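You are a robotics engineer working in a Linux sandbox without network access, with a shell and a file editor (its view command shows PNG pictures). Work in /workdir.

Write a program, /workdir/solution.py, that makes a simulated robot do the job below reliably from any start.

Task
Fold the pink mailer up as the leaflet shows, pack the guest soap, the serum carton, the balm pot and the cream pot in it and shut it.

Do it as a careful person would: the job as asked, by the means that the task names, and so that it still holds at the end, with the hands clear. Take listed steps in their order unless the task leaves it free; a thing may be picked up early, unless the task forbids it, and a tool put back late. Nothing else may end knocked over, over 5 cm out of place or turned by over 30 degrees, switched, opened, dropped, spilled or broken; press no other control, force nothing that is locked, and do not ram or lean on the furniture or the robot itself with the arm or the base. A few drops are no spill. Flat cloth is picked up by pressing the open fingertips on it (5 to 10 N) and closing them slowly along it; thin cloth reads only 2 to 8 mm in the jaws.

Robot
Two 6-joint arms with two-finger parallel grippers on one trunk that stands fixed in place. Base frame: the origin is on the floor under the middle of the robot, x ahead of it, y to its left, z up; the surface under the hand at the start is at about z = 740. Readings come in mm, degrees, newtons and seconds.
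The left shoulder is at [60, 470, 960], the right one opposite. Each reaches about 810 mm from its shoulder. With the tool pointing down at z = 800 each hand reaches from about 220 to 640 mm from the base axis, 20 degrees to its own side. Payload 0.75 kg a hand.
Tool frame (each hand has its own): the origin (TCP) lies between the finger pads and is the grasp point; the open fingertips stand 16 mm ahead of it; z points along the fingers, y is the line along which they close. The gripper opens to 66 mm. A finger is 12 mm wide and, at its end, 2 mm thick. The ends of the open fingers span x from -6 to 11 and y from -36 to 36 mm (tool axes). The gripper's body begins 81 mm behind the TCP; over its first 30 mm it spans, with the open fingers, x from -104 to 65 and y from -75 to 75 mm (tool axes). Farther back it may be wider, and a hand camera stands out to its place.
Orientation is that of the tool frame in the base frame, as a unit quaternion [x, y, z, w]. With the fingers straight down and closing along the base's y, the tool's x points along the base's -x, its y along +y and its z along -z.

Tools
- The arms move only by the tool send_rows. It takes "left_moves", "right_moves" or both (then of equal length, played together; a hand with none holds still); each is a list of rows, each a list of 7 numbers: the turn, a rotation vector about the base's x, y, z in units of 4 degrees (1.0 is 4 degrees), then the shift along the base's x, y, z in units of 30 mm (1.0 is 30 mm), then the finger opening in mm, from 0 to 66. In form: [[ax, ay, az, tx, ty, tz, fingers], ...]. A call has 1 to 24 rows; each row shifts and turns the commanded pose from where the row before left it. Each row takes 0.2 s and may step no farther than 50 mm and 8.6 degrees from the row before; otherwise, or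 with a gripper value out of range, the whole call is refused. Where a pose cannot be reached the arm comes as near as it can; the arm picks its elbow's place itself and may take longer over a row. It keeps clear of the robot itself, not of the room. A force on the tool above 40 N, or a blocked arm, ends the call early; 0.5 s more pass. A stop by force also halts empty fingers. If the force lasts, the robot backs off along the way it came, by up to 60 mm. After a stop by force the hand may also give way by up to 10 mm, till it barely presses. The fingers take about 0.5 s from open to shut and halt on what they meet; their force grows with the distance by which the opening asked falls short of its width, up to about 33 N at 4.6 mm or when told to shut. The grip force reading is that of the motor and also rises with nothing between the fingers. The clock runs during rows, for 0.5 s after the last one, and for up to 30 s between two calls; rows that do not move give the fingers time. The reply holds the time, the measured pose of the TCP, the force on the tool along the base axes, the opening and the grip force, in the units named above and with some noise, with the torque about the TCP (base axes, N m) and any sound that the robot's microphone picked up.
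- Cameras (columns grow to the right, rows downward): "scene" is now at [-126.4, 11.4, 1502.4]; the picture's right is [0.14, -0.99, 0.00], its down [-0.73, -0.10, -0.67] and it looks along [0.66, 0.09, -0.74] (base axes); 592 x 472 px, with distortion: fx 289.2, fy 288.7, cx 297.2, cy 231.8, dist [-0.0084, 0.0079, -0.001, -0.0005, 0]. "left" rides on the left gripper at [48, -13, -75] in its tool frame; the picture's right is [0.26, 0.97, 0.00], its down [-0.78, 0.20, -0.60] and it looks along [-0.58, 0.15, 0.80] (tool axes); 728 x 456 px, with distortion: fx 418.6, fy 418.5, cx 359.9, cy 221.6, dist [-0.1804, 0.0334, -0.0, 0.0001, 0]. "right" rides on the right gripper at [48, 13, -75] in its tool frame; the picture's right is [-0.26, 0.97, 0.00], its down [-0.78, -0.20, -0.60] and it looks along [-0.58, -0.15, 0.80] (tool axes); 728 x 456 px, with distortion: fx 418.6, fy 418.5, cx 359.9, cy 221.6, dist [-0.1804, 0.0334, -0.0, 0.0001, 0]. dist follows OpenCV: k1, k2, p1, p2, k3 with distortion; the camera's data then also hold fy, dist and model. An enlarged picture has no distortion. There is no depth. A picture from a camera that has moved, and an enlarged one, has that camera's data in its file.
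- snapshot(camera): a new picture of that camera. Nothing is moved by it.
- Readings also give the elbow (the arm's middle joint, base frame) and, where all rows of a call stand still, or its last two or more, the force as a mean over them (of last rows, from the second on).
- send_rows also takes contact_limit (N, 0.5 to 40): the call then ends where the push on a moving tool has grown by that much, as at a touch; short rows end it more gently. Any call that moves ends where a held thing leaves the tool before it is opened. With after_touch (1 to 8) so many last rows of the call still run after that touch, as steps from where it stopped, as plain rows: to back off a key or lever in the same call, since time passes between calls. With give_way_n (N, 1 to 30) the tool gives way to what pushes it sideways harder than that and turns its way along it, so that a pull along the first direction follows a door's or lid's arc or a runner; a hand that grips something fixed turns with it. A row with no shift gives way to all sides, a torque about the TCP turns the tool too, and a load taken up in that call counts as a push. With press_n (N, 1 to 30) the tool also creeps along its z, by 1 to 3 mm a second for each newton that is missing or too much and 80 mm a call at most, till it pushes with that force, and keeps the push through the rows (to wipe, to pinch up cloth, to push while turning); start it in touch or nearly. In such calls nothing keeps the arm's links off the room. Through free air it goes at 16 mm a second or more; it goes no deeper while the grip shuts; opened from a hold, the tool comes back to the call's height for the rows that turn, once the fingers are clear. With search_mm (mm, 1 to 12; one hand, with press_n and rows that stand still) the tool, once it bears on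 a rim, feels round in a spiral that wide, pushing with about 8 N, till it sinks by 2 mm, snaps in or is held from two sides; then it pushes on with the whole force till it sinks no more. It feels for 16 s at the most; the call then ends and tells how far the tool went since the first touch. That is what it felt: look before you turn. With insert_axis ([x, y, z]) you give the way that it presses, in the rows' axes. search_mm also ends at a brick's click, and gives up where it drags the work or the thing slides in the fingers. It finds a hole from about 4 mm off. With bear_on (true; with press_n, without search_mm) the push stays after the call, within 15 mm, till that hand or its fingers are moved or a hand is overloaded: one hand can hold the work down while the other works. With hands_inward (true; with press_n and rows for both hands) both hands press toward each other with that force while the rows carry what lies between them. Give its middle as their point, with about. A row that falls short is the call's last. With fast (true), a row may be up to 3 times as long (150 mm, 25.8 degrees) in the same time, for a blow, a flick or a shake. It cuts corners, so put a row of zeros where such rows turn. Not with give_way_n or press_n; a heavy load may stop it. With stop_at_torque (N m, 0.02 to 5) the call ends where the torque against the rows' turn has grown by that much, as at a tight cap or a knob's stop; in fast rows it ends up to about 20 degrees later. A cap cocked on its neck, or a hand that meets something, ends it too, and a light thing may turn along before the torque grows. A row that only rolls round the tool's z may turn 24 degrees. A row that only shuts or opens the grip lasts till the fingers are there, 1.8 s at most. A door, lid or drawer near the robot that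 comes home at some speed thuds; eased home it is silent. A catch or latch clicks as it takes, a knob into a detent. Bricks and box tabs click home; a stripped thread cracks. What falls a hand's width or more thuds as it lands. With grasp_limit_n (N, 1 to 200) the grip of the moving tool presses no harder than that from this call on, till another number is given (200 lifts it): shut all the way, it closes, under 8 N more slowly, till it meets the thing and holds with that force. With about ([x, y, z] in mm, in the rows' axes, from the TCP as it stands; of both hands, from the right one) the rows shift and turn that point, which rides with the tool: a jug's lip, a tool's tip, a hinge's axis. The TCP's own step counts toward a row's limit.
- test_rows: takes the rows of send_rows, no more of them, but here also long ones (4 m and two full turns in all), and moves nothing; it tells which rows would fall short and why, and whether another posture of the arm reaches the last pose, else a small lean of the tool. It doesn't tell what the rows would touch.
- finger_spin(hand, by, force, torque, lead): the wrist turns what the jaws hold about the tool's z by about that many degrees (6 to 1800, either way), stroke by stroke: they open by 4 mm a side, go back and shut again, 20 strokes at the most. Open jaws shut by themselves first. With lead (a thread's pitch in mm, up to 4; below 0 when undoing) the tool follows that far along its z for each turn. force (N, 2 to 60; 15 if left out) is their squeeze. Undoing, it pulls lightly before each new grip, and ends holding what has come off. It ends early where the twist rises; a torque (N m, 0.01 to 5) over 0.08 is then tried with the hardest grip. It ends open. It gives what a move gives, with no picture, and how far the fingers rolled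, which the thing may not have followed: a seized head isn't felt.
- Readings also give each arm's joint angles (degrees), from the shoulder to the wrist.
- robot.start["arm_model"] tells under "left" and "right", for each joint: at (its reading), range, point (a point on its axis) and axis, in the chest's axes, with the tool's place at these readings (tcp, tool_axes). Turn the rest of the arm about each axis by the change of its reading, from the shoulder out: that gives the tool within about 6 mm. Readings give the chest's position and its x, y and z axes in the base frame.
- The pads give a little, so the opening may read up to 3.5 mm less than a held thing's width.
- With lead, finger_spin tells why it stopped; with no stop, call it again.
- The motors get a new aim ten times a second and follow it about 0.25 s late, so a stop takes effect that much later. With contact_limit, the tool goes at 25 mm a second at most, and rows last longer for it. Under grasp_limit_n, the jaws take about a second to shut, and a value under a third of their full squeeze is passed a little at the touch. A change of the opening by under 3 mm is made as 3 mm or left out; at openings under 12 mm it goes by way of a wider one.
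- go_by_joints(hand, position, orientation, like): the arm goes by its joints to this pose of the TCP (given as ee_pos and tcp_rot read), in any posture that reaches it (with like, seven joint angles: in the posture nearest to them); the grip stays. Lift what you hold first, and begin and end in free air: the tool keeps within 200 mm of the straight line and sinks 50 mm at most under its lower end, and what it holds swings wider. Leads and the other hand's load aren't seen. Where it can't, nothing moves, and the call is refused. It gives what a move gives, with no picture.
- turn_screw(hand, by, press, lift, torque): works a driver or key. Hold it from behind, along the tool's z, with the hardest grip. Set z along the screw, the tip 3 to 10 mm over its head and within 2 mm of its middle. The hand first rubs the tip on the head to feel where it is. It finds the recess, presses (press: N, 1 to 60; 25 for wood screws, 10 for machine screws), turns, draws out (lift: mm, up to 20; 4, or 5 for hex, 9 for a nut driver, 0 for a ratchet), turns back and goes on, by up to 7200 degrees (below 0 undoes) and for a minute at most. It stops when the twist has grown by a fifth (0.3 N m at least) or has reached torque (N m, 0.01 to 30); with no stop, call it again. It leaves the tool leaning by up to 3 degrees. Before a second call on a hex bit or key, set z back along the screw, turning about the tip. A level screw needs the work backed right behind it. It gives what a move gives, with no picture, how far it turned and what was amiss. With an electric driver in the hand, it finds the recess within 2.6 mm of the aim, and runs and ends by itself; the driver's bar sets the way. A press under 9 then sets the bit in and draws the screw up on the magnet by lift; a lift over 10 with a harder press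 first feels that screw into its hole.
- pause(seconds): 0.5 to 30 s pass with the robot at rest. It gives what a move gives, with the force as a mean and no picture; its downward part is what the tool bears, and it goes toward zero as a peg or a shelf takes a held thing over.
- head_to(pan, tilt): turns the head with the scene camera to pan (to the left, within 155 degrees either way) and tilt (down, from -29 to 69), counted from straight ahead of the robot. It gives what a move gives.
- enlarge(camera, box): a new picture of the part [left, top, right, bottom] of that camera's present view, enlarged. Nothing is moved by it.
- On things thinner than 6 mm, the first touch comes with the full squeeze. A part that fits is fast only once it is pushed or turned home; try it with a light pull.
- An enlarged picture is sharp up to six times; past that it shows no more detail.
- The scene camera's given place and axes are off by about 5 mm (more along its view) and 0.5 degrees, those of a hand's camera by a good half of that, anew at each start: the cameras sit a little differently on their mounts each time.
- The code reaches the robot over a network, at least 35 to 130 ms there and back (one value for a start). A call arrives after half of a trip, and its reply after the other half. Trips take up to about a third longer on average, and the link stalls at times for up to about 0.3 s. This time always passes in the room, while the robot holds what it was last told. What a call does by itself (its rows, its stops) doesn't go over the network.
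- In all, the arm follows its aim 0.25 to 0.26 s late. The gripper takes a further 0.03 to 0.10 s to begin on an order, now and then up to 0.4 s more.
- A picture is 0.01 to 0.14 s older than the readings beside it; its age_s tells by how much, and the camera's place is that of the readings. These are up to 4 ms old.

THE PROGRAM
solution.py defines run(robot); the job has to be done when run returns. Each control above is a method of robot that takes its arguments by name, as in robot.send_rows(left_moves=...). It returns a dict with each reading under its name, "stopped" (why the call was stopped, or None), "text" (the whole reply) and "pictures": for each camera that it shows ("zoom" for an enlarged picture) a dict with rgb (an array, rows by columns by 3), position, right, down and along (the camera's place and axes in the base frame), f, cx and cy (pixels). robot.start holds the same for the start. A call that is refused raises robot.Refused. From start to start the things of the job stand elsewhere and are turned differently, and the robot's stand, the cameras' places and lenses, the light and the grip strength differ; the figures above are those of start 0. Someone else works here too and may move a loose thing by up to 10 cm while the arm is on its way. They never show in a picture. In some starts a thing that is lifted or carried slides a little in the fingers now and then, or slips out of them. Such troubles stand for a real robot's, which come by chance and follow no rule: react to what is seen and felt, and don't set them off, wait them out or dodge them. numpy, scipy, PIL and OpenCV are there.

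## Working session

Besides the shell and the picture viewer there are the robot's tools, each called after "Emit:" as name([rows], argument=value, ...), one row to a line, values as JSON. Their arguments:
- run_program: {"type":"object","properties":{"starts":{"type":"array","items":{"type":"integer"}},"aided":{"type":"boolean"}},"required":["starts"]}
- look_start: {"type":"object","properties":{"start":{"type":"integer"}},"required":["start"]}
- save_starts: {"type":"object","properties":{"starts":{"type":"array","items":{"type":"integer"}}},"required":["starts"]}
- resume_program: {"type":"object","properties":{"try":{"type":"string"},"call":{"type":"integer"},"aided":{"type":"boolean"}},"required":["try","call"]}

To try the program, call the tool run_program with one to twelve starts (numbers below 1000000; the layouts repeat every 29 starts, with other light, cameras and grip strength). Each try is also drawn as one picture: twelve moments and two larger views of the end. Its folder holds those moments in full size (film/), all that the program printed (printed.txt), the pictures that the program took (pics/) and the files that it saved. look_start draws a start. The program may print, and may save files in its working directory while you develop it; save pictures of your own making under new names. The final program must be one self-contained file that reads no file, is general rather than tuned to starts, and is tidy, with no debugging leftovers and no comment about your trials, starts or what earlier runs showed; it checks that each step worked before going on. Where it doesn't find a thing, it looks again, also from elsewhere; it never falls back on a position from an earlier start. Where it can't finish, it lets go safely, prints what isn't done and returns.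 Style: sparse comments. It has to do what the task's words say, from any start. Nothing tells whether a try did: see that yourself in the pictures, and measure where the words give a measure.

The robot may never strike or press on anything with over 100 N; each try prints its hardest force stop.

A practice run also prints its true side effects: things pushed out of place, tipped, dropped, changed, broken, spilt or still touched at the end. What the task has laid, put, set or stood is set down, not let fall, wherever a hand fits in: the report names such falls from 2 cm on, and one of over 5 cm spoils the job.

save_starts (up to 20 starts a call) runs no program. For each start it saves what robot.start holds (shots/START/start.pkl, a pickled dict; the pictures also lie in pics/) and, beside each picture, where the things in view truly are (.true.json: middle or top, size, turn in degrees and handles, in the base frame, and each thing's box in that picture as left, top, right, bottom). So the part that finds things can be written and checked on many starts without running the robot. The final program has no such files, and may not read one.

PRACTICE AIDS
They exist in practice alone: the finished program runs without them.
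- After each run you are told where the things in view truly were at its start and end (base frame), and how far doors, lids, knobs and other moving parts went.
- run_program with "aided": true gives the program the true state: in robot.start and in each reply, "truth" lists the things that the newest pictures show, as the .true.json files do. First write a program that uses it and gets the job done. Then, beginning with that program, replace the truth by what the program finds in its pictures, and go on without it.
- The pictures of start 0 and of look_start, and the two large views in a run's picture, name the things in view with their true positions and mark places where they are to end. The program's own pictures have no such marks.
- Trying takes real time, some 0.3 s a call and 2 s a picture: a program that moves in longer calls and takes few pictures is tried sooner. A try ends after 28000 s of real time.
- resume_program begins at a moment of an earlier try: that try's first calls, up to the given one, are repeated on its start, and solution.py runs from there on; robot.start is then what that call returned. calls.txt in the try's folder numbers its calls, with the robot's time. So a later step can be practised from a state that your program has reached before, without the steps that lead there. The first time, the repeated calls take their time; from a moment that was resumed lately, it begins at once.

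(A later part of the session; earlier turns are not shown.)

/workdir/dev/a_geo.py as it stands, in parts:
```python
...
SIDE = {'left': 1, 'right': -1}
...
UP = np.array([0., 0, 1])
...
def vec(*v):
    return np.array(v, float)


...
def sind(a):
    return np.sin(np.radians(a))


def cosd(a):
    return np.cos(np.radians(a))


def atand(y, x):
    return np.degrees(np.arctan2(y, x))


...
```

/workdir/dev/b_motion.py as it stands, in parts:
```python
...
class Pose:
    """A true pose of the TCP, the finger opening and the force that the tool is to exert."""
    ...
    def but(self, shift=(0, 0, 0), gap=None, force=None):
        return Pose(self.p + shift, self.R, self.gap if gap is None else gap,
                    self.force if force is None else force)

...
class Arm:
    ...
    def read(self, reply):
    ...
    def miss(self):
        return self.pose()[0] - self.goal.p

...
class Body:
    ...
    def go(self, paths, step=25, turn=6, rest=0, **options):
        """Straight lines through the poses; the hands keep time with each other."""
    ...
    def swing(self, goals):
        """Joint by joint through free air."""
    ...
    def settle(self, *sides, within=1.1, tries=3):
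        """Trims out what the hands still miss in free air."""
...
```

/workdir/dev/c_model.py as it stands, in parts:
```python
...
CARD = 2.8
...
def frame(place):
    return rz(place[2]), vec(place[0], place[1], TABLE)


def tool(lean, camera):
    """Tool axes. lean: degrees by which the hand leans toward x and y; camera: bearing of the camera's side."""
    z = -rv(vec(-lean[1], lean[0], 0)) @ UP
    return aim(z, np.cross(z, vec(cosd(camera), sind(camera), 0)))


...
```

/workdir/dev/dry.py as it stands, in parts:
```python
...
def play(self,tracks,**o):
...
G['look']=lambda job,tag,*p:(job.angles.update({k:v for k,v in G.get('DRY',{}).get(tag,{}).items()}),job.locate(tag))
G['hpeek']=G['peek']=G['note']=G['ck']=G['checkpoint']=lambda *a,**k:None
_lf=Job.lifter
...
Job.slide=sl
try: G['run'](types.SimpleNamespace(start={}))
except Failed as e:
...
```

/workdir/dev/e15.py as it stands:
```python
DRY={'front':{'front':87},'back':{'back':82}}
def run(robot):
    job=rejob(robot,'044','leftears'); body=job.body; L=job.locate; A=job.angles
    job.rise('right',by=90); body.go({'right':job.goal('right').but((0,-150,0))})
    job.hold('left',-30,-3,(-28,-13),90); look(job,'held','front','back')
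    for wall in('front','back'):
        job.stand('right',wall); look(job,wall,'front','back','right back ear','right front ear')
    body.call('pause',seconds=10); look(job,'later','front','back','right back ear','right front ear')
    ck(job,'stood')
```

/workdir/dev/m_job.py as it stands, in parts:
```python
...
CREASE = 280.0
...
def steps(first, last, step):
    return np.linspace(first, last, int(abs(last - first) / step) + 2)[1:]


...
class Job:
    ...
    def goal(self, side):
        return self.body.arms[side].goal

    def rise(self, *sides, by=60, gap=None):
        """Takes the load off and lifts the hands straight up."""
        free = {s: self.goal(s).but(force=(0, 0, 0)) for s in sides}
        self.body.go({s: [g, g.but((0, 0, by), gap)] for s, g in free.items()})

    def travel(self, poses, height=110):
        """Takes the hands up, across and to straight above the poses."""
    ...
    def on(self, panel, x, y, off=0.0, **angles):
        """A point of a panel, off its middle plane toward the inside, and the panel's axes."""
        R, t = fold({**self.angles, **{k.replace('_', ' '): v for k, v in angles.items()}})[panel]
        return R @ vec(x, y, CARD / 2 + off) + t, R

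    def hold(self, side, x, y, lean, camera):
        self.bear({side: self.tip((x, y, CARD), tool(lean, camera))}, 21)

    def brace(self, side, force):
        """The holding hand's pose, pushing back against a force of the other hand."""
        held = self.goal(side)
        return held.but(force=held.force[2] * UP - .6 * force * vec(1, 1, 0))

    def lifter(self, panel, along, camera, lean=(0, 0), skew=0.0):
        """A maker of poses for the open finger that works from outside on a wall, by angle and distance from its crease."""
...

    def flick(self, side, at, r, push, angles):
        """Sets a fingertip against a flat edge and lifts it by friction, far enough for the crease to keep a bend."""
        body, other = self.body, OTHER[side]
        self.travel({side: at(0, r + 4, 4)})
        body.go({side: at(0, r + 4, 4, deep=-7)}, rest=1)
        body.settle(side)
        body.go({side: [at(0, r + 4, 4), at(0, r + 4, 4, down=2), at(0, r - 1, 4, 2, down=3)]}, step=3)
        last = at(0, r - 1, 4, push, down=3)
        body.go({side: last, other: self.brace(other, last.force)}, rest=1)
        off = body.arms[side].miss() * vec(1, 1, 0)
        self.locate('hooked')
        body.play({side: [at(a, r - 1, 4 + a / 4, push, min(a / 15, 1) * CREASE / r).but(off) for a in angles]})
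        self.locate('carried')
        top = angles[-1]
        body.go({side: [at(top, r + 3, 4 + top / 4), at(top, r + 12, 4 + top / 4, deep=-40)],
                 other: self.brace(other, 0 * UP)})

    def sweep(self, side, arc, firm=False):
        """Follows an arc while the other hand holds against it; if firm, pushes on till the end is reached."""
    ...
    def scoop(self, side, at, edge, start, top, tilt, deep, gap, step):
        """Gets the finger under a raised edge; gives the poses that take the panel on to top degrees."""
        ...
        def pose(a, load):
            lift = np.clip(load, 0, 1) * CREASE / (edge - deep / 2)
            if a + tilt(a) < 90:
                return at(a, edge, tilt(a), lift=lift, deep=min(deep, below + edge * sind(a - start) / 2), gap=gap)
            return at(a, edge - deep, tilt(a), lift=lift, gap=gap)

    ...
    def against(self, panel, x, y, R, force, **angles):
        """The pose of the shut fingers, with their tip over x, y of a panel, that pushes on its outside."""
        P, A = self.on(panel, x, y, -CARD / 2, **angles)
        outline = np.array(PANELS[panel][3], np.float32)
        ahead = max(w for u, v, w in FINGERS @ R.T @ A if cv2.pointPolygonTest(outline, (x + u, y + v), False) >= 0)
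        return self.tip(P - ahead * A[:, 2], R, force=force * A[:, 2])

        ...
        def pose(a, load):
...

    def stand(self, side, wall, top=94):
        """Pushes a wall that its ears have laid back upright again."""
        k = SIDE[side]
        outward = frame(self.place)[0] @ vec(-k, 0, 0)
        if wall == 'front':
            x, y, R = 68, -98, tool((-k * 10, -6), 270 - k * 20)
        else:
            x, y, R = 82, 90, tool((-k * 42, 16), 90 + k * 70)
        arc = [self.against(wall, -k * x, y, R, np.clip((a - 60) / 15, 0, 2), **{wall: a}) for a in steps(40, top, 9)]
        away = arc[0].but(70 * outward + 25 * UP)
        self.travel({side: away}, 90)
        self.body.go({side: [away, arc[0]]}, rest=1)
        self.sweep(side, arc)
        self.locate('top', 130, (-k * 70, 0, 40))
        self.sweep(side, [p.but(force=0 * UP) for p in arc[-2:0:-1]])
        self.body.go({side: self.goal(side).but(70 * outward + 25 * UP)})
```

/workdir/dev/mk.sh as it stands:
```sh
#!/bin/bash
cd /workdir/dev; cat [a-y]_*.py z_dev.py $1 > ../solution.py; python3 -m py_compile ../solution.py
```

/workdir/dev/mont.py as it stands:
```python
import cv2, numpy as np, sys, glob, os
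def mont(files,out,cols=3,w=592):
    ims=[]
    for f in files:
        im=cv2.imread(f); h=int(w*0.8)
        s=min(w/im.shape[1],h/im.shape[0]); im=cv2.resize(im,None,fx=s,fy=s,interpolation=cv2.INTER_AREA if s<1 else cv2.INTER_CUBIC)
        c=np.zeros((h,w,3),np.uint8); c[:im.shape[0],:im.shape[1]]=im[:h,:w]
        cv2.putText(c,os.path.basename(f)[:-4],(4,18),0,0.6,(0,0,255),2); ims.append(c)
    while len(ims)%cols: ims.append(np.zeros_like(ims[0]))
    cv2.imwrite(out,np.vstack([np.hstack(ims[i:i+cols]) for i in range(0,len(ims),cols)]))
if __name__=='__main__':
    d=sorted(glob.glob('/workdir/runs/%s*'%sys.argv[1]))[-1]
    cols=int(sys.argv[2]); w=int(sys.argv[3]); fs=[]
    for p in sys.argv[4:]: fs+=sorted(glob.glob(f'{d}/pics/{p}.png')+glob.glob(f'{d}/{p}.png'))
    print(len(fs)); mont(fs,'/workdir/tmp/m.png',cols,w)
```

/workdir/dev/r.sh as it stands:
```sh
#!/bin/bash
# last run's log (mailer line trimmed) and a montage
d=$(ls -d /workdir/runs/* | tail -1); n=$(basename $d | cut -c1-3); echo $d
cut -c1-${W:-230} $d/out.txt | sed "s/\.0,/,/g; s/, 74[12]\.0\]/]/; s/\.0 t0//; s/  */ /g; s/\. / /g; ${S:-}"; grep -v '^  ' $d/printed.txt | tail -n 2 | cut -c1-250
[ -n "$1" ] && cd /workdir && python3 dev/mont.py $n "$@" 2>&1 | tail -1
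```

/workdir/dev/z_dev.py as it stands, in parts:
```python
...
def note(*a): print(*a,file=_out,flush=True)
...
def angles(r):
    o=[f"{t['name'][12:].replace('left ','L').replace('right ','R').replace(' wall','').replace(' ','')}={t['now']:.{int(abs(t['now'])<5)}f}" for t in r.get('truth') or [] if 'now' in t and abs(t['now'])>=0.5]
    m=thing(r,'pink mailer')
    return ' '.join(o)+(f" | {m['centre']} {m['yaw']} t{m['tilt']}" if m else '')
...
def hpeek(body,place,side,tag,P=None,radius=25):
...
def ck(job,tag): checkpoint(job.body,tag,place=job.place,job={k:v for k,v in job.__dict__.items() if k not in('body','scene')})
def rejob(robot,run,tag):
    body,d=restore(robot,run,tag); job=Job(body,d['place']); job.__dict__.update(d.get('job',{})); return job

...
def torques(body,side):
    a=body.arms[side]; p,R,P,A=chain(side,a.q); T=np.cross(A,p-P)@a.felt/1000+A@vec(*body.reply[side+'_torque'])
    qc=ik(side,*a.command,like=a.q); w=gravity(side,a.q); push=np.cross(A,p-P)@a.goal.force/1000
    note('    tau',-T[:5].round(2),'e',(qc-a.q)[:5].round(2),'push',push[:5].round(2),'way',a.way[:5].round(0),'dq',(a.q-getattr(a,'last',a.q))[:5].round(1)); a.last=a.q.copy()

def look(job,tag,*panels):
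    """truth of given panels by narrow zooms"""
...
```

```bash
cd /workdir/dev && python3 - <<'E'
s=open('m_job.py').read()
a=s.index("    def stand(")
s=s[:a]+'''    def stand(self, side, wall):
        """Pushes a wall that its ears have laid back upright again."""
        k = SIDE[side]
        outward = frame(self.place)[0] @ vec(-k, 0, 0)
        if wall == 'front':
            panel, x, y, R, top, force = wall, 68, -98, tool((-k * 10, 2), 270 - k * 30), 95, 2
        else:
            panel, x, y, R, top, force = side + ' wing', 112, 172, tool((-k * 10, 18), 270 - k * 20), 97, 1
        arc = [self.against(panel, -k * x, y, R, force * np.clip((a - 60) / 30, 0, 1), **{wall: a})
               for a in steps(48, top, 7)]
        away = arc[0].but(60 * outward + 10 * UP)
        self.travel({side: away}, 90)
        self.body.go({side: [away, arc[0]]}, rest=1)
        self.sweep(side, arc)
        self.locate('top', 130, (-k * 70, 0, 40))
        self.sweep(side, [p.but(force=0 * UP) for p in arc[-2:1:-1]])
        self.body.go({side: self.goal(side).but(70 * outward + 10 * UP)})
'''
open('m_job.py','w').write(s)
E
./mk.sh e15.py; OMP_NUM_THREADS=1 python3 dry.py -w | sed 's/,,*/,/g; s/\]\[[0-9, ]*\]/]/g'
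```

```text
held | rslack=15#6 rq5=15 lslack=16#2
top | rslack=23#6 rq5=24 rplate=1 hands=19#rail-d405[,68,-119,8] lslack=16#2 l.rail/left front ear=4#[-30,-3,3]
front | rplate=24 lslack=16#2
top | rslack=21#2 r.rail/tuck=2#[112,143,85] r.d405/tuck=3#[119,41,87] r.finger/right wing=1#[132,93,87] lslack=16#2 l.cube/lid=4#[-30,-3,3] l.rail/left front ear=10#[-30,-3,3] l.cube/left wing=4#[-30,-3,3]
back | lslack=16#2 l.cube/lid=4#[-30,-3,3] l.rail/left front ear=10#[-30,-3,3] l.cube/left wing=4#[-30,-3,3]
later | 
end | 
```

```bash
cd /workdir/dev && python3 - <<'E'
s=open('m_job.py').read()
s=s.replace('''        away = arc[0].but(60 * outward + 10 * UP)
        self.travel({side: away}, 90)
        self.body.go({side: [away, arc[0]]}, rest=1)
''','''        self.enter(side, arc[0])
''').replace('''        self.body.go({side: self.goal(side).but(70 * outward + 10 * UP)})
''','''        self.body.go({side: self.goal(side).but(70 * outward + 10 * UP)})

    def enter(self, side, pose, rise=20):
        """Comes in from the hand's own end of the box, having turned clear of the lid."""
        M, origin = frame(self.place)

        def outside(p):
            x, y, z = (p.p - origin) @ M
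            return Pose(origin + M @ vec(-SIDE[side] * max(235, abs(x)), np.clip(y, -40, 90), max(z, 90)), p.R, p.gap)
        self.body.go({side: outside(self.goal(side))})
        self.body.swing({side: outside(pose)})
        self.body.go({side: [pose.but(M @ vec(-SIDE[side] * 50, 0, rise)), pose]}, rest=1)
''').replace("tool((-k * 10, 2), 270 - k * 30), 95","tool((-k * 10, 4), 270 - k * 30), 95").replace("steps(48, top, 7)","steps(50, top, 7)")
open('m_job.py','w').write(s)
E
./mk.sh e15.py; OMP_NUM_THREADS=1 python3 dry.py -w | sed 's/,,*/,/g; s/\]\[[0-9, ]*\]/]/g'
```

```text
held | rslack=15#6 rq5=15 lslack=16#2
top | rslack=4#6 rplate=5 hands=19#rail-d405[,68,-118,10] lslack=16#2 l.rail/left front ear=4#[-30,-3,3]
front | lslack=16#2
top | rslack=22#2 r.rail/tuck=2#[112,118,102] lslack=16#2 l.cube/lid=4#[-30,-3,3] l.rail/left front ear=10#[-30,-3,3] l.cube/left wing=4#[-30,-3,3]
back | lslack=16#2 l.cube/lid=4#[-30,-3,3] l.rail/left front ear=10#[-30,-3,3] l.cube/left wing=4#[-30,-3,3]
later | 
end | 
```

```bash
cd /workdir/dev && sed -i 's/steps(50, top, 7)/steps(self.angles[wall] - 16, top, 7)/; s/tool((-k \* 10, 4), 270 - k \* 30), 95/tool((-k * 10, 6), 270 - k * 35), 95/' m_job.py && ./mk.sh e15.py; OMP_NUM_THREADS=1 python3 dry.py -w | sed 's/,,*/,/g; s/\]\[[0-9, ]*\]/]/g' | grep top
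```

```text
top | rslack=4#6 rplate=11 hands=13#rail-d405[,68,-116,15] lslack=16#2 l.rail/left front ear=5#[-30,-3,3]
top | rslack=21#2 r.rail/tuck=2#[112,143,85] lslack=16#2 l.cube/lid=4#[-30,-3,3] l.rail/left front ear=10#[-30,-3,3] l.cube/left wing=4#[-30,-3,3]
```

Emit:
resume_program(try="044_start24", call=207, aided=true)

```text
start 24: the program ran to its end; ended at 399 s after 27 calls; force stops 0; side effects: gift box is still touched; picture: runs/045_start24/film.png
truly, at the start (base frame, mm): pink mailer middle [257.0, -28.0, 741.0], turned -62.0 degrees; guest soap middle [352.0, 307.0, 758.0], turned 2.0 degrees; pink mailer inside top [261.0, -26.0, 743.0], turned -62.0 degrees; serum carton middle [441.0, 403.0, 759.0], turned -7.0 degrees; balm pot middle [445.0, 307.0, 757.0], turned 8.0 degrees; cream pot middle [351.0, 403.0, 759.0], turned -14.0 degrees; pink mailer back wall middle [333.0, 13.0, 741.0], turned to -0.0 degrees (shut 90.0, open 0.0); pink mailer left back ear middle [277.0, 113.0, 741.0], turned to 0.0 degrees (shut 90.0, open 0.0); pink mailer left outer wall middle [199.0, 80.0, 741.0], turned to -0.0 degrees (shut 90.0, open 0.0); pink mailer lid middle [406.0, 53.0, 741.0], turned to -0.0 degrees (shut 90.0, open 0.0); pink mailer front wall middle [183.0, -69.0, 741.0], turned to 0.0 degrees (shut 90.0, open 0.0); pink mailer left lid wing middle [358.0, 144.0, 741.0], turned to 0.0 degrees (shut 90.0, open 0.0); pink mailer right back ear middle [386.0, -89.0, 741.0], turned to 0.0 degrees (shut 90.0, open 0.0); pink mailer right outer wall middle [316.0, -136.0, 741.0], turned to -0.0 degrees (shut 90.0, open 0.0); pink mailer right lid wing middle [456.0, -38.0, 741.0], turned to 0.0 degrees (shut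 90.0, open 0.0); pink mailer right wall top middle [331.0, -164.0, 741.0], turned to 0.0 degrees (shut 90.0, open 0.0)
truly, at the end (base frame, mm): pink mailer middle [356.0, -136.0, 741.0], turned -90.0 degrees; guest soap middle [352.0, 307.0, 758.0], turned 2.0 degrees; pink mailer inside top [360.0, -136.0, 743.0], turned -90.0 degrees; cream pot middle [351.0, 403.0, 759.0], turned -14.0 degrees; pink mailer front wall middle [299.0, -136.0, 770.0], turned to 87.9 degrees (shut 90.0, open 0.0); pink mailer left front ear middle [324.0, -44.0, 770.0], turned to 84.9 degrees (shut 90.0, open 0.0); pink mailer left back ear middle [389.0, -43.0, 770.0], turned to 81.5 degrees (shut 90.0, open 0.0); pink mailer back wall middle [414.0, -136.0, 771.0], turned to 87.8 degrees (shut 90.0, open 0.0); pink mailer left outer wall middle [356.0, -14.0, 742.0], turned to 0.0 degrees (shut 90.0, open 0.0); pink mailer right lid wing middle [415.0, -239.0, 855.0], turned to 1.3 degrees (shut 90.0, open 0.0); pink mailer left wall top middle [356.0, 19.0, 742.0], turned to 0.4 degrees (shut 90.0, open 0.0); pink mailer lid middle [416.0, -136.0, 854.0], turned to 1.4 degrees (shut 90.0, open 0.0); pink mailer right front ear middle [324.0, -227.0, 770.0], turned to 87.0 degrees (shut 90.0, open 0.0); pink mailer right back ear middle [389.0, -228.0, 770.0], turned to 85.4 degrees (shut 90.0, open 0.0); pink mailer left lid wing middle [416.0, -33.0, 855.0], turned to 0.3 degrees (shut 90.0, open 0.0); pink mailer left inner wall middle [356.0, 50.0, 742.0], turned to 0.0 degrees (shut 90.0, open 0.0)
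truly, parts that move: pink mailer back wall turns from 90 (shut) to 0 (open) degrees: -0 at the start, -0 to 92.4 on the way, 87.8 at the end; pink mailer left back ear turns from 90 (shut) to 0 (open) degrees: 0 at the start, -22.3 to 157.8 on the way, 81.5 at the end; pink mailer left outer wall turns from 90 (shut) to 0 (open) degrees: -0 at the start, -0.1 to -0 on the way, 0 at the end; pink mailer lid turns from 90 (shut) to 0 (open) degrees: -0 at the start, -0 to 6.9 on the way, 1.4 at the end; pink mailer front wall turns from 90 (shut) to 0 (open) degrees: 0 at the start, 0 to 92.4 on the way, 87.9 at the end; pink mailer left lid wing turns from 90 (shut) to 0 (open) degrees: 0 at the start, 0 to 0.3 on the way, 0.3 at the end; pink mailer right back ear turns from 90 (shut) to 0 (open) degrees: 0 at the start, -22.3 to 166.1 on the way, 85.4 at the end; pink mailer right outer wall turns from 90 (shut) to 0 (open) degrees: -0 at the start, -0.1 to -0 on the way, 0 at the end
```

```bash
cd /workdir && dev/r.sh 3 400 'v/*'
```

```text
/workdir/runs/045_start24
216 held front=69 Lfrontear=85 Lbackear=82 back=64 Rwalltop=0.6 Rfrontear=87 Rbackear=85 | [356, -137] -91 l: miss[ 1.9 -2.6 -0.2] F[ 8 5 20.] g0 r: miss[-0.4 -1 0.1] F[-1 1 -1.] g0
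 {'front': 69.3, 'back': 64.1}
221 top Rfrontear=87 front=92 Lfrontear=85 Lbackear=82 back=64 Rbackear=85 Rwalltop=0.6 | [356, -137] -91 l: miss[ 1.7 -2.6 -0.2] F[ 6 4 19.] g0 r: miss[0.1 0.2 0.5] F[ 2 -4 1.] g0
224 front front=88 Lfrontear=85 Lbackear=82 Rfrontear=87 back=64 Rwalltop=0.6 Rbackear=85 | [356, -137] -91 l: miss[ 1.4 -2.6 -0.2] F[ 0 -0 18.] g0 r: miss[-0.8 0.9 -0.1] F[-2 2 -1.] g0
 {'front': 88, 'back': 64.2, 'right back ear': 85.4, 'right front ear': 87.0}
229 top Rlidwing=9 front=88 Lfrontear=85 Lbackear=82 back=92 Rbackear=85 lid=7 Rfrontear=87 tuckflap=1.1 | [356, -136] -90 l: miss[ 0.9 -2.3 -0.5] F[-2 -3 19.] g0 r: miss[-0.5 2.2 1.7] F[-1 4 0.] g0
232 back front=88 Lfrontear=85 Lbackear=82 back=88 Rlidwing=1.3 lid=1.4 Rfrontear=87 Rbackear=85 | [356, -136] -90 l: miss[ 1.1 -2.4 -0.5] F[-1 -0 20.] g0 r: miss[-0.7 2.7 -0.5] F[-0 4 -0.] g0
 {'front': 87.9, 'back': 87.8, 'right back ear': 85.4, 'right front ear': 87.0}
234 later front=88 Lfrontear=85 Lbackear=82 back=88 Rlidwing=1.3 lid=1.4 Rfrontear=87 Rbackear=85 | [356, -136] -90 l: miss[ 1.1 -2.4 -0.4] F[ 0 0 18.] g0 r: miss[-0.6 2.4 -0.5] F[-1 3 -0.] g0
 {'front': 87.9, 'back': 87.8, 'right back ear': 85.4, 'right front ear': 87.0}
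== checkpoint stood call 234
6
```

```bash
cd /workdir
cd dev && cat >> m_job.py <<'E'

    def raise_side(self, side):
        name = side + ' outer'
        at = self.lifter(name, 0, 90, (0, -10))
        tip = self.on(side + ' inner', -SIDE[side] * 214.4, 0)[0]
        start = atand(tip[2] - CARD / 2, abs(tip[0]) - 93.3)
        self.sweep(side, self.scoop(side, at, 121, start, 100, lambda a: 20, 18, 50, 7))
        self.locate('pass1', 130, (-SIDE[side] * 70, 0, 40))
        self.sweep(side, [at(a, 112, 20, lift=np.clip((a - 50) / 25, 0, 2), gap=50) for a in steps(100, 40, 10)])
        self.body.go({side: self.goal(side).but(70 * UP)})

    def roll_side(self, side):
        """The inner finger takes the inner wall over and down, the outer one backs the outer wall."""
        k = SIDE[side]

        def pose(p, tilt, gap, force):
            R = tool((-k * tilt, -12), 90)
            return self.tip((-k * p[0], 0, p[1]), R, gap, np.sign(k * R[0, 1]), (-k * force[0], 0, force[1]))

        def rising(a, load):
            out, up = vec(cosd(22), -sind(22)), vec(sind(22), cosd(22))
            edge = vec(93.3, CARD / 2) + 120 * vec(cosd(a), sind(a))
            return pose(edge - 25 * up + 13 * out, 22, 62, np.clip(load, 0, 1) * 1.6 * vec(-sind(a), cosd(a)))

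        def rolling(a, r=37):
            way, normal = vec(-sind(a), cosd(a)), vec(cosd(a), sind(a))
            p = vec(91.3, 59.5) + 6.8 * vec(-sind(a / 2), cosd(a / 2)) + r * way + 2 * normal
            tilt = np.interp(a, (80, 140), (22, 0))
            gap = min(62, (93.5 + np.interp(a, (70, 105), (25, 0)) - p[0]) / cosd(tilt))
            return pose(p, tilt, gap if a > 70 else 62, (np.interp(a, (45, 90), (-4.5 * cosd(a), -4)), -4.5 * sind(a)))

        start = self.angles[side + ' outer']
        self.travel({side: rising(start - 14, 0)})
        self.body.go({side: rising(start - 14, 0)}, rest=1)
        self.sweep(side, [rising(a, (a - start) / 12) for a in steps(start - 14, 96, 7)])
        self.watch(side, 'up')
        for a0, a1 in ((15, 50), (50, 90), (90, 120), (120, 150), (150, 180)):
            self.sweep(side, [rolling(a) for a in steps(a0, a1, 8)])
            self.watch(side, 'roll%d' % a1)
        self.body.go({side: self.goal(side).but(gap=0)}, rest=4)
        note(self.body.reply['text'][-300:])
        self.watch(side, 'pinch')
        self.body.go({side: self.goal(side).but(gap=30, force=0 * UP)}, rest=3)
        self.rise(side, by=80)
E
cat >> z_dev.py <<'E'
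def _watch(self,side,tag):
    self.locate(tag,110,(-SIDE[side]*85,0,45))
Job.watch=_watch
E
cat > e16.py <<'E'
DRY={'flicked':{'left outer':8},'raised':{'left outer':48}}
def run(robot):
    job=rejob(robot,'045','stood'); body=job.body; L=job.locate; A=job.angles; S=('left outer','left top','left inner')
    job.rise('left',by=90); body.go({'left':job.goal('left').but((0,160,0))})
    p=job.tip((45,-3,CARD),tool((17,-12),70)); job.enter('right',p.but(110*UP),0)
    job.hold('right',45,-3,(17,-12),70); look(job,'held','front','back'); ck(job,'rheld')
    job.flick('left',job.lifter('left outer',0,90,(0,-10)),121.1,6,(1,3,6,10,14,19,24,29,34)); look(job,'flicked',*S); ck(job,'flicked')
    job.raise_side('left'); look(job,'raised',*S); ck(job,'raised')
    job.roll_side('left'); look(job,'rolled',*S); ck(job,'rolled')
E
./mk.sh e16.py; sed -i "s/^G\['hpeek'\]/Job.watch=lambda j,s,t:j.locate(t); Body.reply={'text':''}\nG['hpeek']/" dry.py; sed -i "s/types.SimpleNamespace(start={})/types.SimpleNamespace(start={'text':''})/" dry.py; OMP_NUM_THREADS=1 python3 dry.py -w | sed 's/,,*/,/g; s/\]\[[0-9, ]*\]/]/g'
```

```text
held | lslack=16#2 lq5=18 rslack=9#6 rq5=13
hooked | rq5=13
carried | 
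flicked | rq5=13
pass1 | lq5=19 rq5=13
raised | rq5=13
up | lq5=14 rq5=13
roll50 | rq5=13
roll90 | rq5=13
roll120 | lslack=16#2 rq5=13 hands=16#rail-rail[-73,0,43]
roll150 | lW=20 lslack=9#2 rq5=13 hands=5#rail-rail[-79,0,30]
roll180 | lW=24 lslack=10#2 rq5=13 hands=7#rail-rail[-82,0,27]
pinch | lslack=12#2 hands=11#rail-rail[-88,0,22]
rolled | lW=23 lslack=12#2 hands=11#rail-rail[-88,0,22]
end | 
```

```bash
cd /workdir/dev && sed -i 's/(45,-3,CARD),tool((17,-12),70)/(50,-3,CARD),tool((17,-12),58)/; s/45,-3,(17,-12),70/50,-3,(17,-12),58/' e16.py && ./mk.sh e16.py; OMP_NUM_THREADS=1 python3 dry.py -w | sed 's/,,*/,/g; s/\]\[[0-9, ]*\]/]/g' | grep -E 'held|150'
```

```text
held | lslack=16#2 lq5=18 rslack=20#6 rq5=13
roll150 | lW=20 lslack=9#2 rq5=13 hands=12#rail-rail[-78,0,34]
```

Emit:
resume_program(try="045_start24", call=234, aided=true)

```text
start 24: the program crashed; ended at 443 s after 36 calls; force stops 0; side effects: gift box is still touched; picture: runs/046_start24/film.png
truly, at the start (base frame, mm): pink mailer middle [257.0, -28.0, 741.0], turned -62.0 degrees; guest soap middle [352.0, 307.0, 758.0], turned 2.0 degrees; pink mailer inside top [261.0, -26.0, 743.0], turned -62.0 degrees; serum carton middle [441.0, 403.0, 759.0], turned -7.0 degrees; balm pot middle [445.0, 307.0, 757.0], turned 8.0 degrees; cream pot middle [351.0, 403.0, 759.0], turned -14.0 degrees; pink mailer back wall middle [333.0, 13.0, 741.0], turned to -0.0 degrees (shut 90.0, open 0.0); pink mailer left back ear middle [277.0, 113.0, 741.0], turned to 0.0 degrees (shut 90.0, open 0.0); pink mailer left outer wall middle [199.0, 80.0, 741.0], turned to -0.0 degrees (shut 90.0, open 0.0); pink mailer lid middle [406.0, 53.0, 741.0], turned to -0.0 degrees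 (shut 90.0, open 0.0); pink mailer front wall middle [183.0, -69.0, 741.0], turned to 0.0 degrees (shut 90.0, open 0.0); pink mailer left lid wing middle [358.0, 144.0, 741.0], turned to 0.0 degrees (shut 90.0, open 0.0); pink mailer right back ear middle [386.0, -89.0, 741.0], turned to 0.0 degrees (shut 90.0, open 0.0); pink mailer right outer wall middle [316.0, -136.0, 741.0], turned to -0.0 degrees (shut 90.0, open 0.0); pink mailer right lid wing middle [456.0, -38.0, 741.0], turned to 0.0 degrees (shut 90.0, open 0.0); pink mailer right wall top middle [331.0, -164.0, 741.0], turned to 0.0 degrees (shut 90.0, open 0.0)
truly, at the end (base frame, mm): pink mailer middle [356.0, -137.0, 741.0], turned -90.0 degrees; guest soap middle [352.0, 307.0, 758.0], turned 2.0 degrees; pink mailer inside top [360.0, -137.0, 743.0], turned -90.0 degrees; serum carton middle [441.0, 403.0, 759.0], turned -7.0 degrees; balm pot middle [445.0, 307.0, 757.0], turned 8.0 degrees; cream pot middle [351.0, 403.0, 759.0], turned -14.0 degrees; pink mailer right front ear middle [323.0, -231.0, 770.0], turned to 79.9 degrees (shut 90.0, open 0.0); pink mailer right back ear middle [389.0, -229.0, 770.0], turned to 85.3 degrees (shut 90.0, open 0.0); pink mailer right outer wall middle [356.0, -260.0, 742.0], turned to 0.0 degrees (shut 90.0, open 0.0); pink mailer front wall middle [299.0, -137.0, 770.0], turned to 87.9 degrees (shut 90.0, open 0.0); pink mailer back wall middle [414.0, -137.0, 771.0], turned to 87.3 degrees (shut 90.0, open 0.0); pink mailer right wall top middle [356.0, -292.0, 742.0], turned to 0.6 degrees (shut 90.0, open 0.0); pink mailer left inner wall middle [356.0, 50.0, 742.0], turned to -0.7 degrees (shut 90.0, open 0.0); pink mailer right lid wing middle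 [416.0, -240.0, 855.0], turned to 1.3 degrees (shut 90.0, open 0.0); pink mailer lid middle [417.0, -137.0, 854.0], turned to 1.3 degrees (shut 90.0, open 0.0); pink mailer right inner wall middle [356.0, -324.0, 742.0], turned to -0.0 degrees (shut 90.0, open 0.0)
truly, parts that move: pink mailer back wall turns from 90 (shut) to 0 (open) degrees: -0 at the start, -0 to 92.4 on the way, 87.3 at the end; pink mailer left back ear turns from 90 (shut) to 0 (open) degrees: 0 at the start, 0 to 81.6 on the way, 81.5 at the end; pink mailer left outer wall turns from 90 (shut) to 0 (open) degrees: -0 at the start, -0 to 0.7 on the way, 0.7 at the end; pink mailer lid turns from 90 (shut) to 0 (open) degrees: -0 at the start, -0 to 6.9 on the way, 1.3 at the end; pink mailer front wall turns from 90 (shut) to 0 (open) degrees: 0 at the start, 0 to 92.4 on the way, 87.9 at the end; pink mailer left lid wing turns from 90 (shut) to 0 (open) degrees: 0 at the start, 0 to 0.3 on the way, 0.3 at the end; pink mailer right back ear turns from 90 (shut) to 0 (open) degrees: 0 at the start, 0 to 85.4 on the way, 85.3 at the end; pink mailer right outer wall turns from 90 (shut) to 0 (open) degrees: -0 at the start, -0 to -0 on the way, 0 at the end
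Traceback (most recent call last):
  File "solution.py", line 970, in run
    job.roll_side('left'); look(job,'rolled',*S); ck(job,'rolled')
    ~~~~~~~~~~~~~^^^^^^^^
  File "solution.py", line 857, in roll_side
    self.body.go({side: rising(start - 14, 0)}, rest=1)
    ~~~~~~~~~~~~^^^^^^^^^^^^^^^^^^^^^^^^^^^^^^^^^^^^^^^
  File "solution.py", line 260, in go
    self.play({s: t + t[-1:] * rest for s, t in tracks.items()}, **options)
    ~~~~~~~~~^^^^^^^^^^^^^^^^^^^^^^^^^^^^^^^^^^^^^^^^^^^^^^^^^^^^^^^^^^^^^^
  File "solution.py", line 241, in play
    rows = {s + '_moves': [self.arms[s].row(t[min(i, len(t) - 1)])
                           ~~~~~~~~~~~~~~~~^^^^^^^^^^^^^^^^^^^^^^^
  File "solution.py", line 191, in row
    raise Failed('the %s arm cannot reach %s' % (self.side, goal.p.round()))
<run_path>.Failed: the left arm cannot reach [354. 114. 711.]
```

```bash
cd /workdir && S='s/[LR]\(front\|back\)ear=8[0-9] //g; s/Rlidwing=1.. //; s/Rwalltop=0.6 //; s/lid=1.4 //' dev/r.sh 5 330 'v/*'
```

```text
/workdir/runs/046_start24
246 held front=88 back=87 | [357, -137] -90 l: miss[-2.6 0.2 -1 ] F[ 2 1 -1.] g0 r: miss[ 2.5 0.3 -0.1] F[-3 2 22.] g0
 {'front': 87.9, 'back': 87.3}
== checkpoint rheld call 246
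251 hooked front=88 back=87 | [357, -137] -90 l: miss[-0.7 -0.3 0.6] F[-11 -1 -1.] g63 r: miss[ 2.7 0.1 -0.2] F[ 7 -1 17.] g0
253 carried front=88 back=87 Lwalltop=-0.6 Linner=-0.7 | [357, -137] -90 l: miss[ 8.4 -5 2.7] F[-0 -0 -2.] g62 r: miss[ 2.5 0.1 -0.1] F[ 6 0 15.] g0
255 flicked front=88 back=87 lid=1.3 | [356, -137] -90 l: miss[0.2 0.5 0.5] F[ 2 2 -1.] g62 r: miss[ 2.8 -0.1 -0.1] F[-4 4 18.] g0
 {'left outer': 0.3, 'left top': -0.6, 'left inner': -0.7}
== checkpoint flicked call 258
263 pass1 front=88 back=87 lid=1.3 tuckflap=1.1 | [356, -137] -90 l: miss[ 3.1 -6.9 1.5] F[-3 -2 -0.] g50 r: miss[ 2.8 -0.1 -0.2] F[ 3 -0 18.] g0
266 raised front=88 back=87 lid=1.3 | [356, -137] -90 l: miss[-2.7 2.3 -0.6] F[-0 -1 -2.] g50 r: miss[ 2.9 -0.1 -0.2] F[-3 3 22.] g0
 {'left outer': 0.3, 'left top': -0.6, 'left inner': -0.7}
== checkpoint raised call 269
Traceback (most recent call last):
<run_path>.Failed: the left arm cannot reach [354. 114. 711.]
6
```

View /workdir/tmp/m.png

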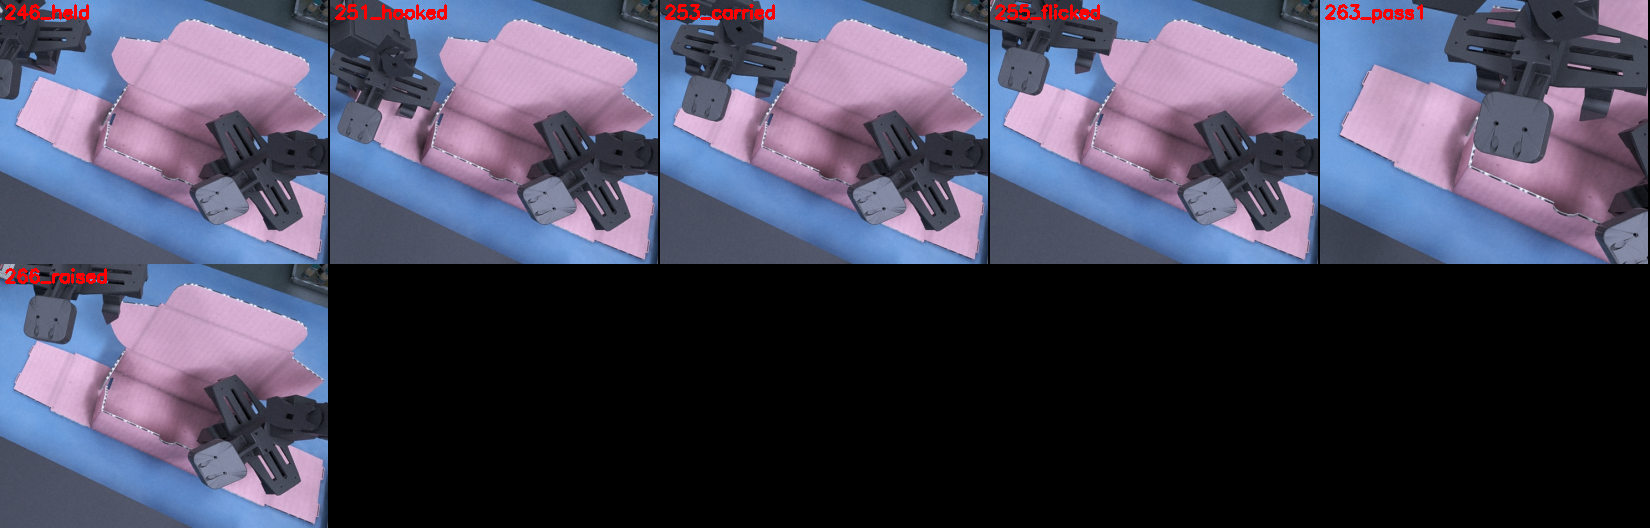

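```bash
cd /workdir/dev && cat > e17.py <<'E'
def run(robot):
    job=rejob(robot,'046','rheld'); body=job.body; a=body.arms['left']; side='left'; r=121.1
    at=job.lifter('left outer',0,90,(0,-10)); f=np.sign(tool((0,-10),90)[:,1]@vec(-1,0,0))
    def H(t): hpeek(body,job.place,'left',t,(0,f*a.gap/2,16.5),16); torques(body,'left')
    job.travel({side: at(0, r + 4, 4)})
    body.go({side: at(0, r + 4, 4, deep=-7)}, rest=1); body.settle(side); H('above')
    body.go({side: [at(0, r + 4, 4), at(0, r + 4, 4, down=2), at(0, r - 1, 4, 2, down=3)]}, step=3); H('touch')
    P=6; last = at(0, r - 1, 4, P, down=3)
    body.go({side: last, 'right': job.brace('right', last.force)}, rest=1); H('P')
    off=a.miss()*vec(1,1,0)
    for x in ((1,),(2,),(3,),(5,),(7,),(10,),(14,),(19,),(24,)):
        body.play({'left':[at(k,r-1,4+k/4,P,lift=min(k/15,1)*2.3).but(off) for k in x]}); H('a%.1f'%x[-1])
E
./mk.sh e17.py
```

```text
(no output)
```

Emit:
resume_program(try="046_start24", call=246, aided=true)

```text
start 24: the program ran to its end; ended at 436 s after 28 calls; force stops 0; side effects: gift box is still touched; gift box left inner is still touched; picture: runs/047_start24/film.png
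truly, at the start (base frame, mm): pink mailer middle [257.0, -28.0, 741.0], turned -62.0 degrees; guest soap middle [352.0, 307.0, 758.0], turned 2.0 degrees; pink mailer inside top [261.0, -26.0, 743.0], turned -62.0 degrees; serum carton middle [441.0, 403.0, 759.0], turned -7.0 degrees; balm pot middle [445.0, 307.0, 757.0], turned 8.0 degrees; cream pot middle [351.0, 403.0, 759.0], turned -14.0 degrees; pink mailer back wall middle [333.0, 13.0, 741.0], turned to -0.0 degrees (shut 90.0, open 0.0); pink mailer left back ear middle [277.0, 113.0, 741.0], turned to 0.0 degrees (shut 90.0, open 0.0); pink mailer left outer wall middle [199.0, 80.0, 741.0], turned to -0.0 degrees (shut 90.0, open 0.0); pink mailer lid middle [406.0, 53.0, 741.0], turned to -0.0 degrees (shut 90.0, open 0.0); pink mailer front wall middle [183.0, -69.0, 741.0], turned to 0.0 degrees (shut 90.0, open 0.0); pink mailer left lid wing middle [358.0, 144.0, 741.0], turned to 0.0 degrees (shut 90.0, open 0.0); pink mailer right back ear middle [386.0, -89.0, 741.0], turned to 0.0 degrees (shut 90.0, open 0.0); pink mailer right outer wall middle [316.0, -136.0, 741.0], turned to -0.0 degrees (shut 90.0, open 0.0); pink mailer right lid wing middle [456.0, -38.0, 741.0], turned to 0.0 degrees (shut 90.0, open 0.0); pink mailer right wall top middle [331.0, -164.0, 741.0], turned to 0.0 degrees (shut 90.0, open 0.0)
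truly, at the end (base frame, mm): pink mailer middle [357.0, -137.0, 741.0], turned -90.0 degrees; guest soap middle [352.0, 307.0, 758.0], turned 2.0 degrees; pink mailer inside top [361.0, -137.0, 743.0], turned -90.0 degrees; serum carton middle [441.0, 403.0, 759.0], turned -7.0 degrees; balm pot middle [445.0, 307.0, 757.0], turned 8.0 degrees; cream pot middle [351.0, 403.0, 759.0], turned -14.0 degrees; pink mailer left inner wall middle [357.0, 42.0, 775.0], turned to 12.0 degrees (shut 90.0, open 0.0); pink mailer right front ear middle [324.0, -231.0, 770.0], turned to 79.9 degrees (shut 90.0, open 0.0); pink mailer right back ear middle [390.0, -229.0, 770.0], turned to 85.4 degrees (shut 90.0, open 0.0); pink mailer left wall top middle [357.0, 16.0, 756.0], turned to 13.0 degrees (shut 90.0, open 0.0); pink mailer right outer wall middle [357.0, -259.0, 742.0], turned to 0.0 degrees (shut 90.0, open 0.0); pink mailer front wall middle [299.0, -137.0, 770.0], turned to 87.9 degrees (shut 90.0, open 0.0); pink mailer left outer wall middle [357.0, -15.0, 748.0], turned to 13.1 degrees (shut 90.0, open 0.0); pink mailer back wall middle [415.0, -137.0, 771.0], turned to 87.3 degrees (shut 90.0, open 0.0); pink mailer left front ear middle [324.0, -45.0, 770.0], turned to 84.9 degrees (shut 90.0, open 0.0); pink mailer left back ear middle [390.0, -43.0, 770.0], turned to 81.5 degrees (shut 90.0, open 0.0)
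truly, parts that move: pink mailer back wall turns from 90 (shut) to 0 (open) degrees: -0 at the start, -0 to 87.8 on the way, 87.3 at the end; pink mailer left back ear turns from 90 (shut) to 0 (open) degrees: 0 at the start, 0 to 81.5 on the way, 81.5 at the end; pink mailer left outer wall turns from 90 (shut) to 0 (open) degrees: -0 at the start, -0 to 13.1 on the way, 13.1 at the end; pink mailer lid turns from 90 (shut) to 0 (open) degrees: -0 at the start, -0 to 1.4 on the way, 1.3 at the end; pink mailer front wall turns from 90 (shut) to 0 (open) degrees: 0 at the start, 0 to 88 on the way, 87.9 at the end; pink mailer left lid wing turns from 90 (shut) to 0 (open) degrees: 0 at the start, 0 to 0.3 on the way, 0.3 at the end; pink mailer right back ear turns from 90 (shut) to 0 (open) degrees: 0 at the start, 0 to 85.4 on the way, 85.4 at the end; pink mailer right outer wall turns from 90 (shut) to 0 (open) degrees: -0 at the start, -0 to -0 on the way, 0 at the end
```

```bash
cd /workdir && S='s/[LR]\(front\|back\)ear=8[0-9] //g; s/Rlidwing=1.. //; s/Rwalltop=0.6 //; s/lid=1.4 //; /tau/d' dev/r.sh 4 400 'v/*'
```

```text
/workdir/runs/047_start24
252 above front=88 back=87 | [357, -137] -90 P[-218 -0.7 6.4] miss[ 0.3 0.3 -0.6] F[ 3 1 -1.] g61.8
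254 touch front=88 back=87 | [357, -137] -90 P[-214.2 -1.5 -0.9] miss[-1.2 -1.6 -1.2] F[-4 -1 4.] g62.0
256 P front=88 back=87 | [357, -137] -90 P[-214.3 -1.3 -0.6] miss[-0.9 -1.3 -0.8] F[-9 1 -1.] g63.0
258 a1.0 Louter=0.8 front=88 back=87 | [357, -137] -90 P[-214.1 -1.2 1.1] miss[ 0.1 -0 -1 ] F[-4 4 -2.] g63.0
260 a2.0 Louter=1.9 front=88 back=87 | [357, -137] -90 P[-214.1 -1.5 3.1] miss[ 0 -0.5 -1.1] F[-3 1 -1.] g62.8
262 a3.0 Linner=0.6 Lwalltop=0.9 Louter=2.2 front=88 back=87 | [357, -137] -90 P[-214.1 -1.3 5 ] miss[-0.1 -0.3 -1.2] F[-3 2 -1.]
264 a5.0 Linner=1.9 Lwalltop=2.2 Louter=2.8 front=88 back=87 | [357, -137] -90 P[-213.9 -1.3 9 ] miss[-0.3 -0.2 -1.5] F[-3 2 -1.]
266 a7.0 Linner=3.9 Lwalltop=4.2 Louter=3.3 front=88 back=87 | [357, -137] -90 P[-213.3 -1.3 14.2] miss[ 0.1 -0.1 -0.4] F[-4 0 -0.]
268 a10.0 Linner=7 Lwalltop=7 Louter=3.7 front=88 back=87 | [357, -137] -90 P[-211.9 -1.1 21.3] miss[0.5 0 0.5] F[-3 2 0.] g62.8
270 a14.0 Linner=10 Lwalltop=11 Louter=4.9 front=88 back=87 | [357, -137] -90 P[-208.9 -1 30.1] miss[1.8 0 1 ] F[-3 1 -0.] g62.5
272 a19.0 Linner=13 Lwalltop=13 front=88 Louter=7 back=87 | [357, -137] -90 P[-205.1 -1.2 39.6] miss[ 2.7 -0.2 0.5] F[-2 1 0.] g62.5
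274 a24.0 Linner=12 Lwalltop=13 front=88 Louter=13 back=87 | [357, -137] -90 P[-201.4 -1.4 49.6] miss[ 2.4 -0.4 0.6] F[-0 3 -2.] g62.0
12
```

View /workdir/tmp/m.png

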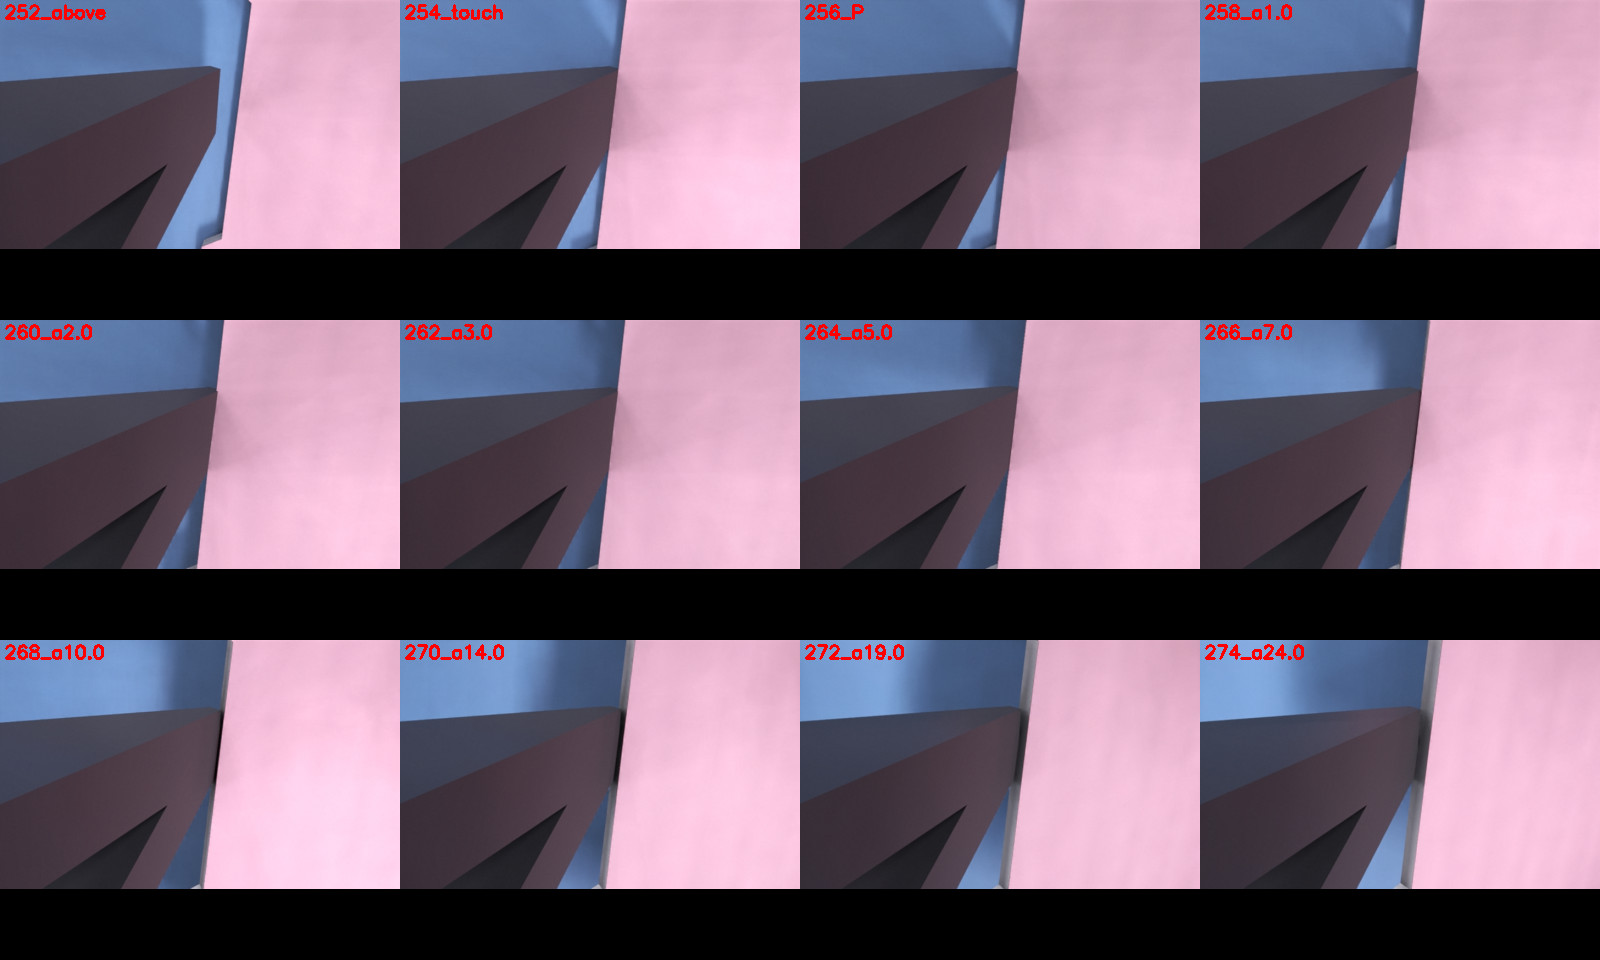

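```bash
cd /workdir
cd dev && python3 - <<'E'
s=open('m_job.py').read()
s=s.replace("def flick(self, side, at, r, push, angles):","def flick(self, side, at, r, push, lift, angles):")
s=s.replace("[at(a, r - 1, 4 + a / 4, push, min(a / 15, 1) * CREASE / r).but(off) for a in angles]","[at(a, r - 1, 4 + a / 4, push * min(1, 32 / a), min(a / 15, 1) * lift).but(off) for a in angles]")
s=s.replace("""        self.sweep(side, self.scoop(side, at, 121, start, 100, lambda a: 20, 18, 50, 7))""","""        self.sweep(side, self.scoop(side, at, 117, start, 108, lambda a: 20, 18, 50, 7))""")
s=s.replace("""[at(a, 112, 20, lift=np.clip((a - 50) / 25, 0, 2), gap=50) for a in steps(100, 40, 10)]""","""[at(a, 104, 20, lift=np.clip((a - 55) / 25, 0, 2), gap=50) for a in steps(108, 45, 10)]""")
open('m_job.py','w').write(s)
E
cat > e16.py <<'E'
DRY={'flicked':{'left inner':10,'left top':10},'raised':{'left outer':48}}
def run(robot):
    job=rejob(robot,'046','rheld'); body=job.body; L=job.locate; A=job.angles; S=('left outer','left top','left inner')
    job.flick('left',job.lifter('left inner',0,90),56.2,12,3,(2,4,8,12,17,23,30,38,46,54)); look(job,'flicked',*S); ck(job,'flicked')
    if A['left inner']+A['left top']<6: return
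    job.raise_side('left'); look(job,'raised',*S); ck(job,'raised')
E
./mk.sh e16.py; OMP_NUM_THREADS=1 python3 dry.py -w | sed 's/,,*/,/g; s/\]\[[0-9, ]*\]/]/g'
```

```text
hooked | lslack=25#2 rq5=13
carried | 
flicked | rq5=13
pass1 | lslack=22#2 lq5=20 hands=20#finger-rail[-40,0,105] rq5=13
raised | rq5=13
end | 
```

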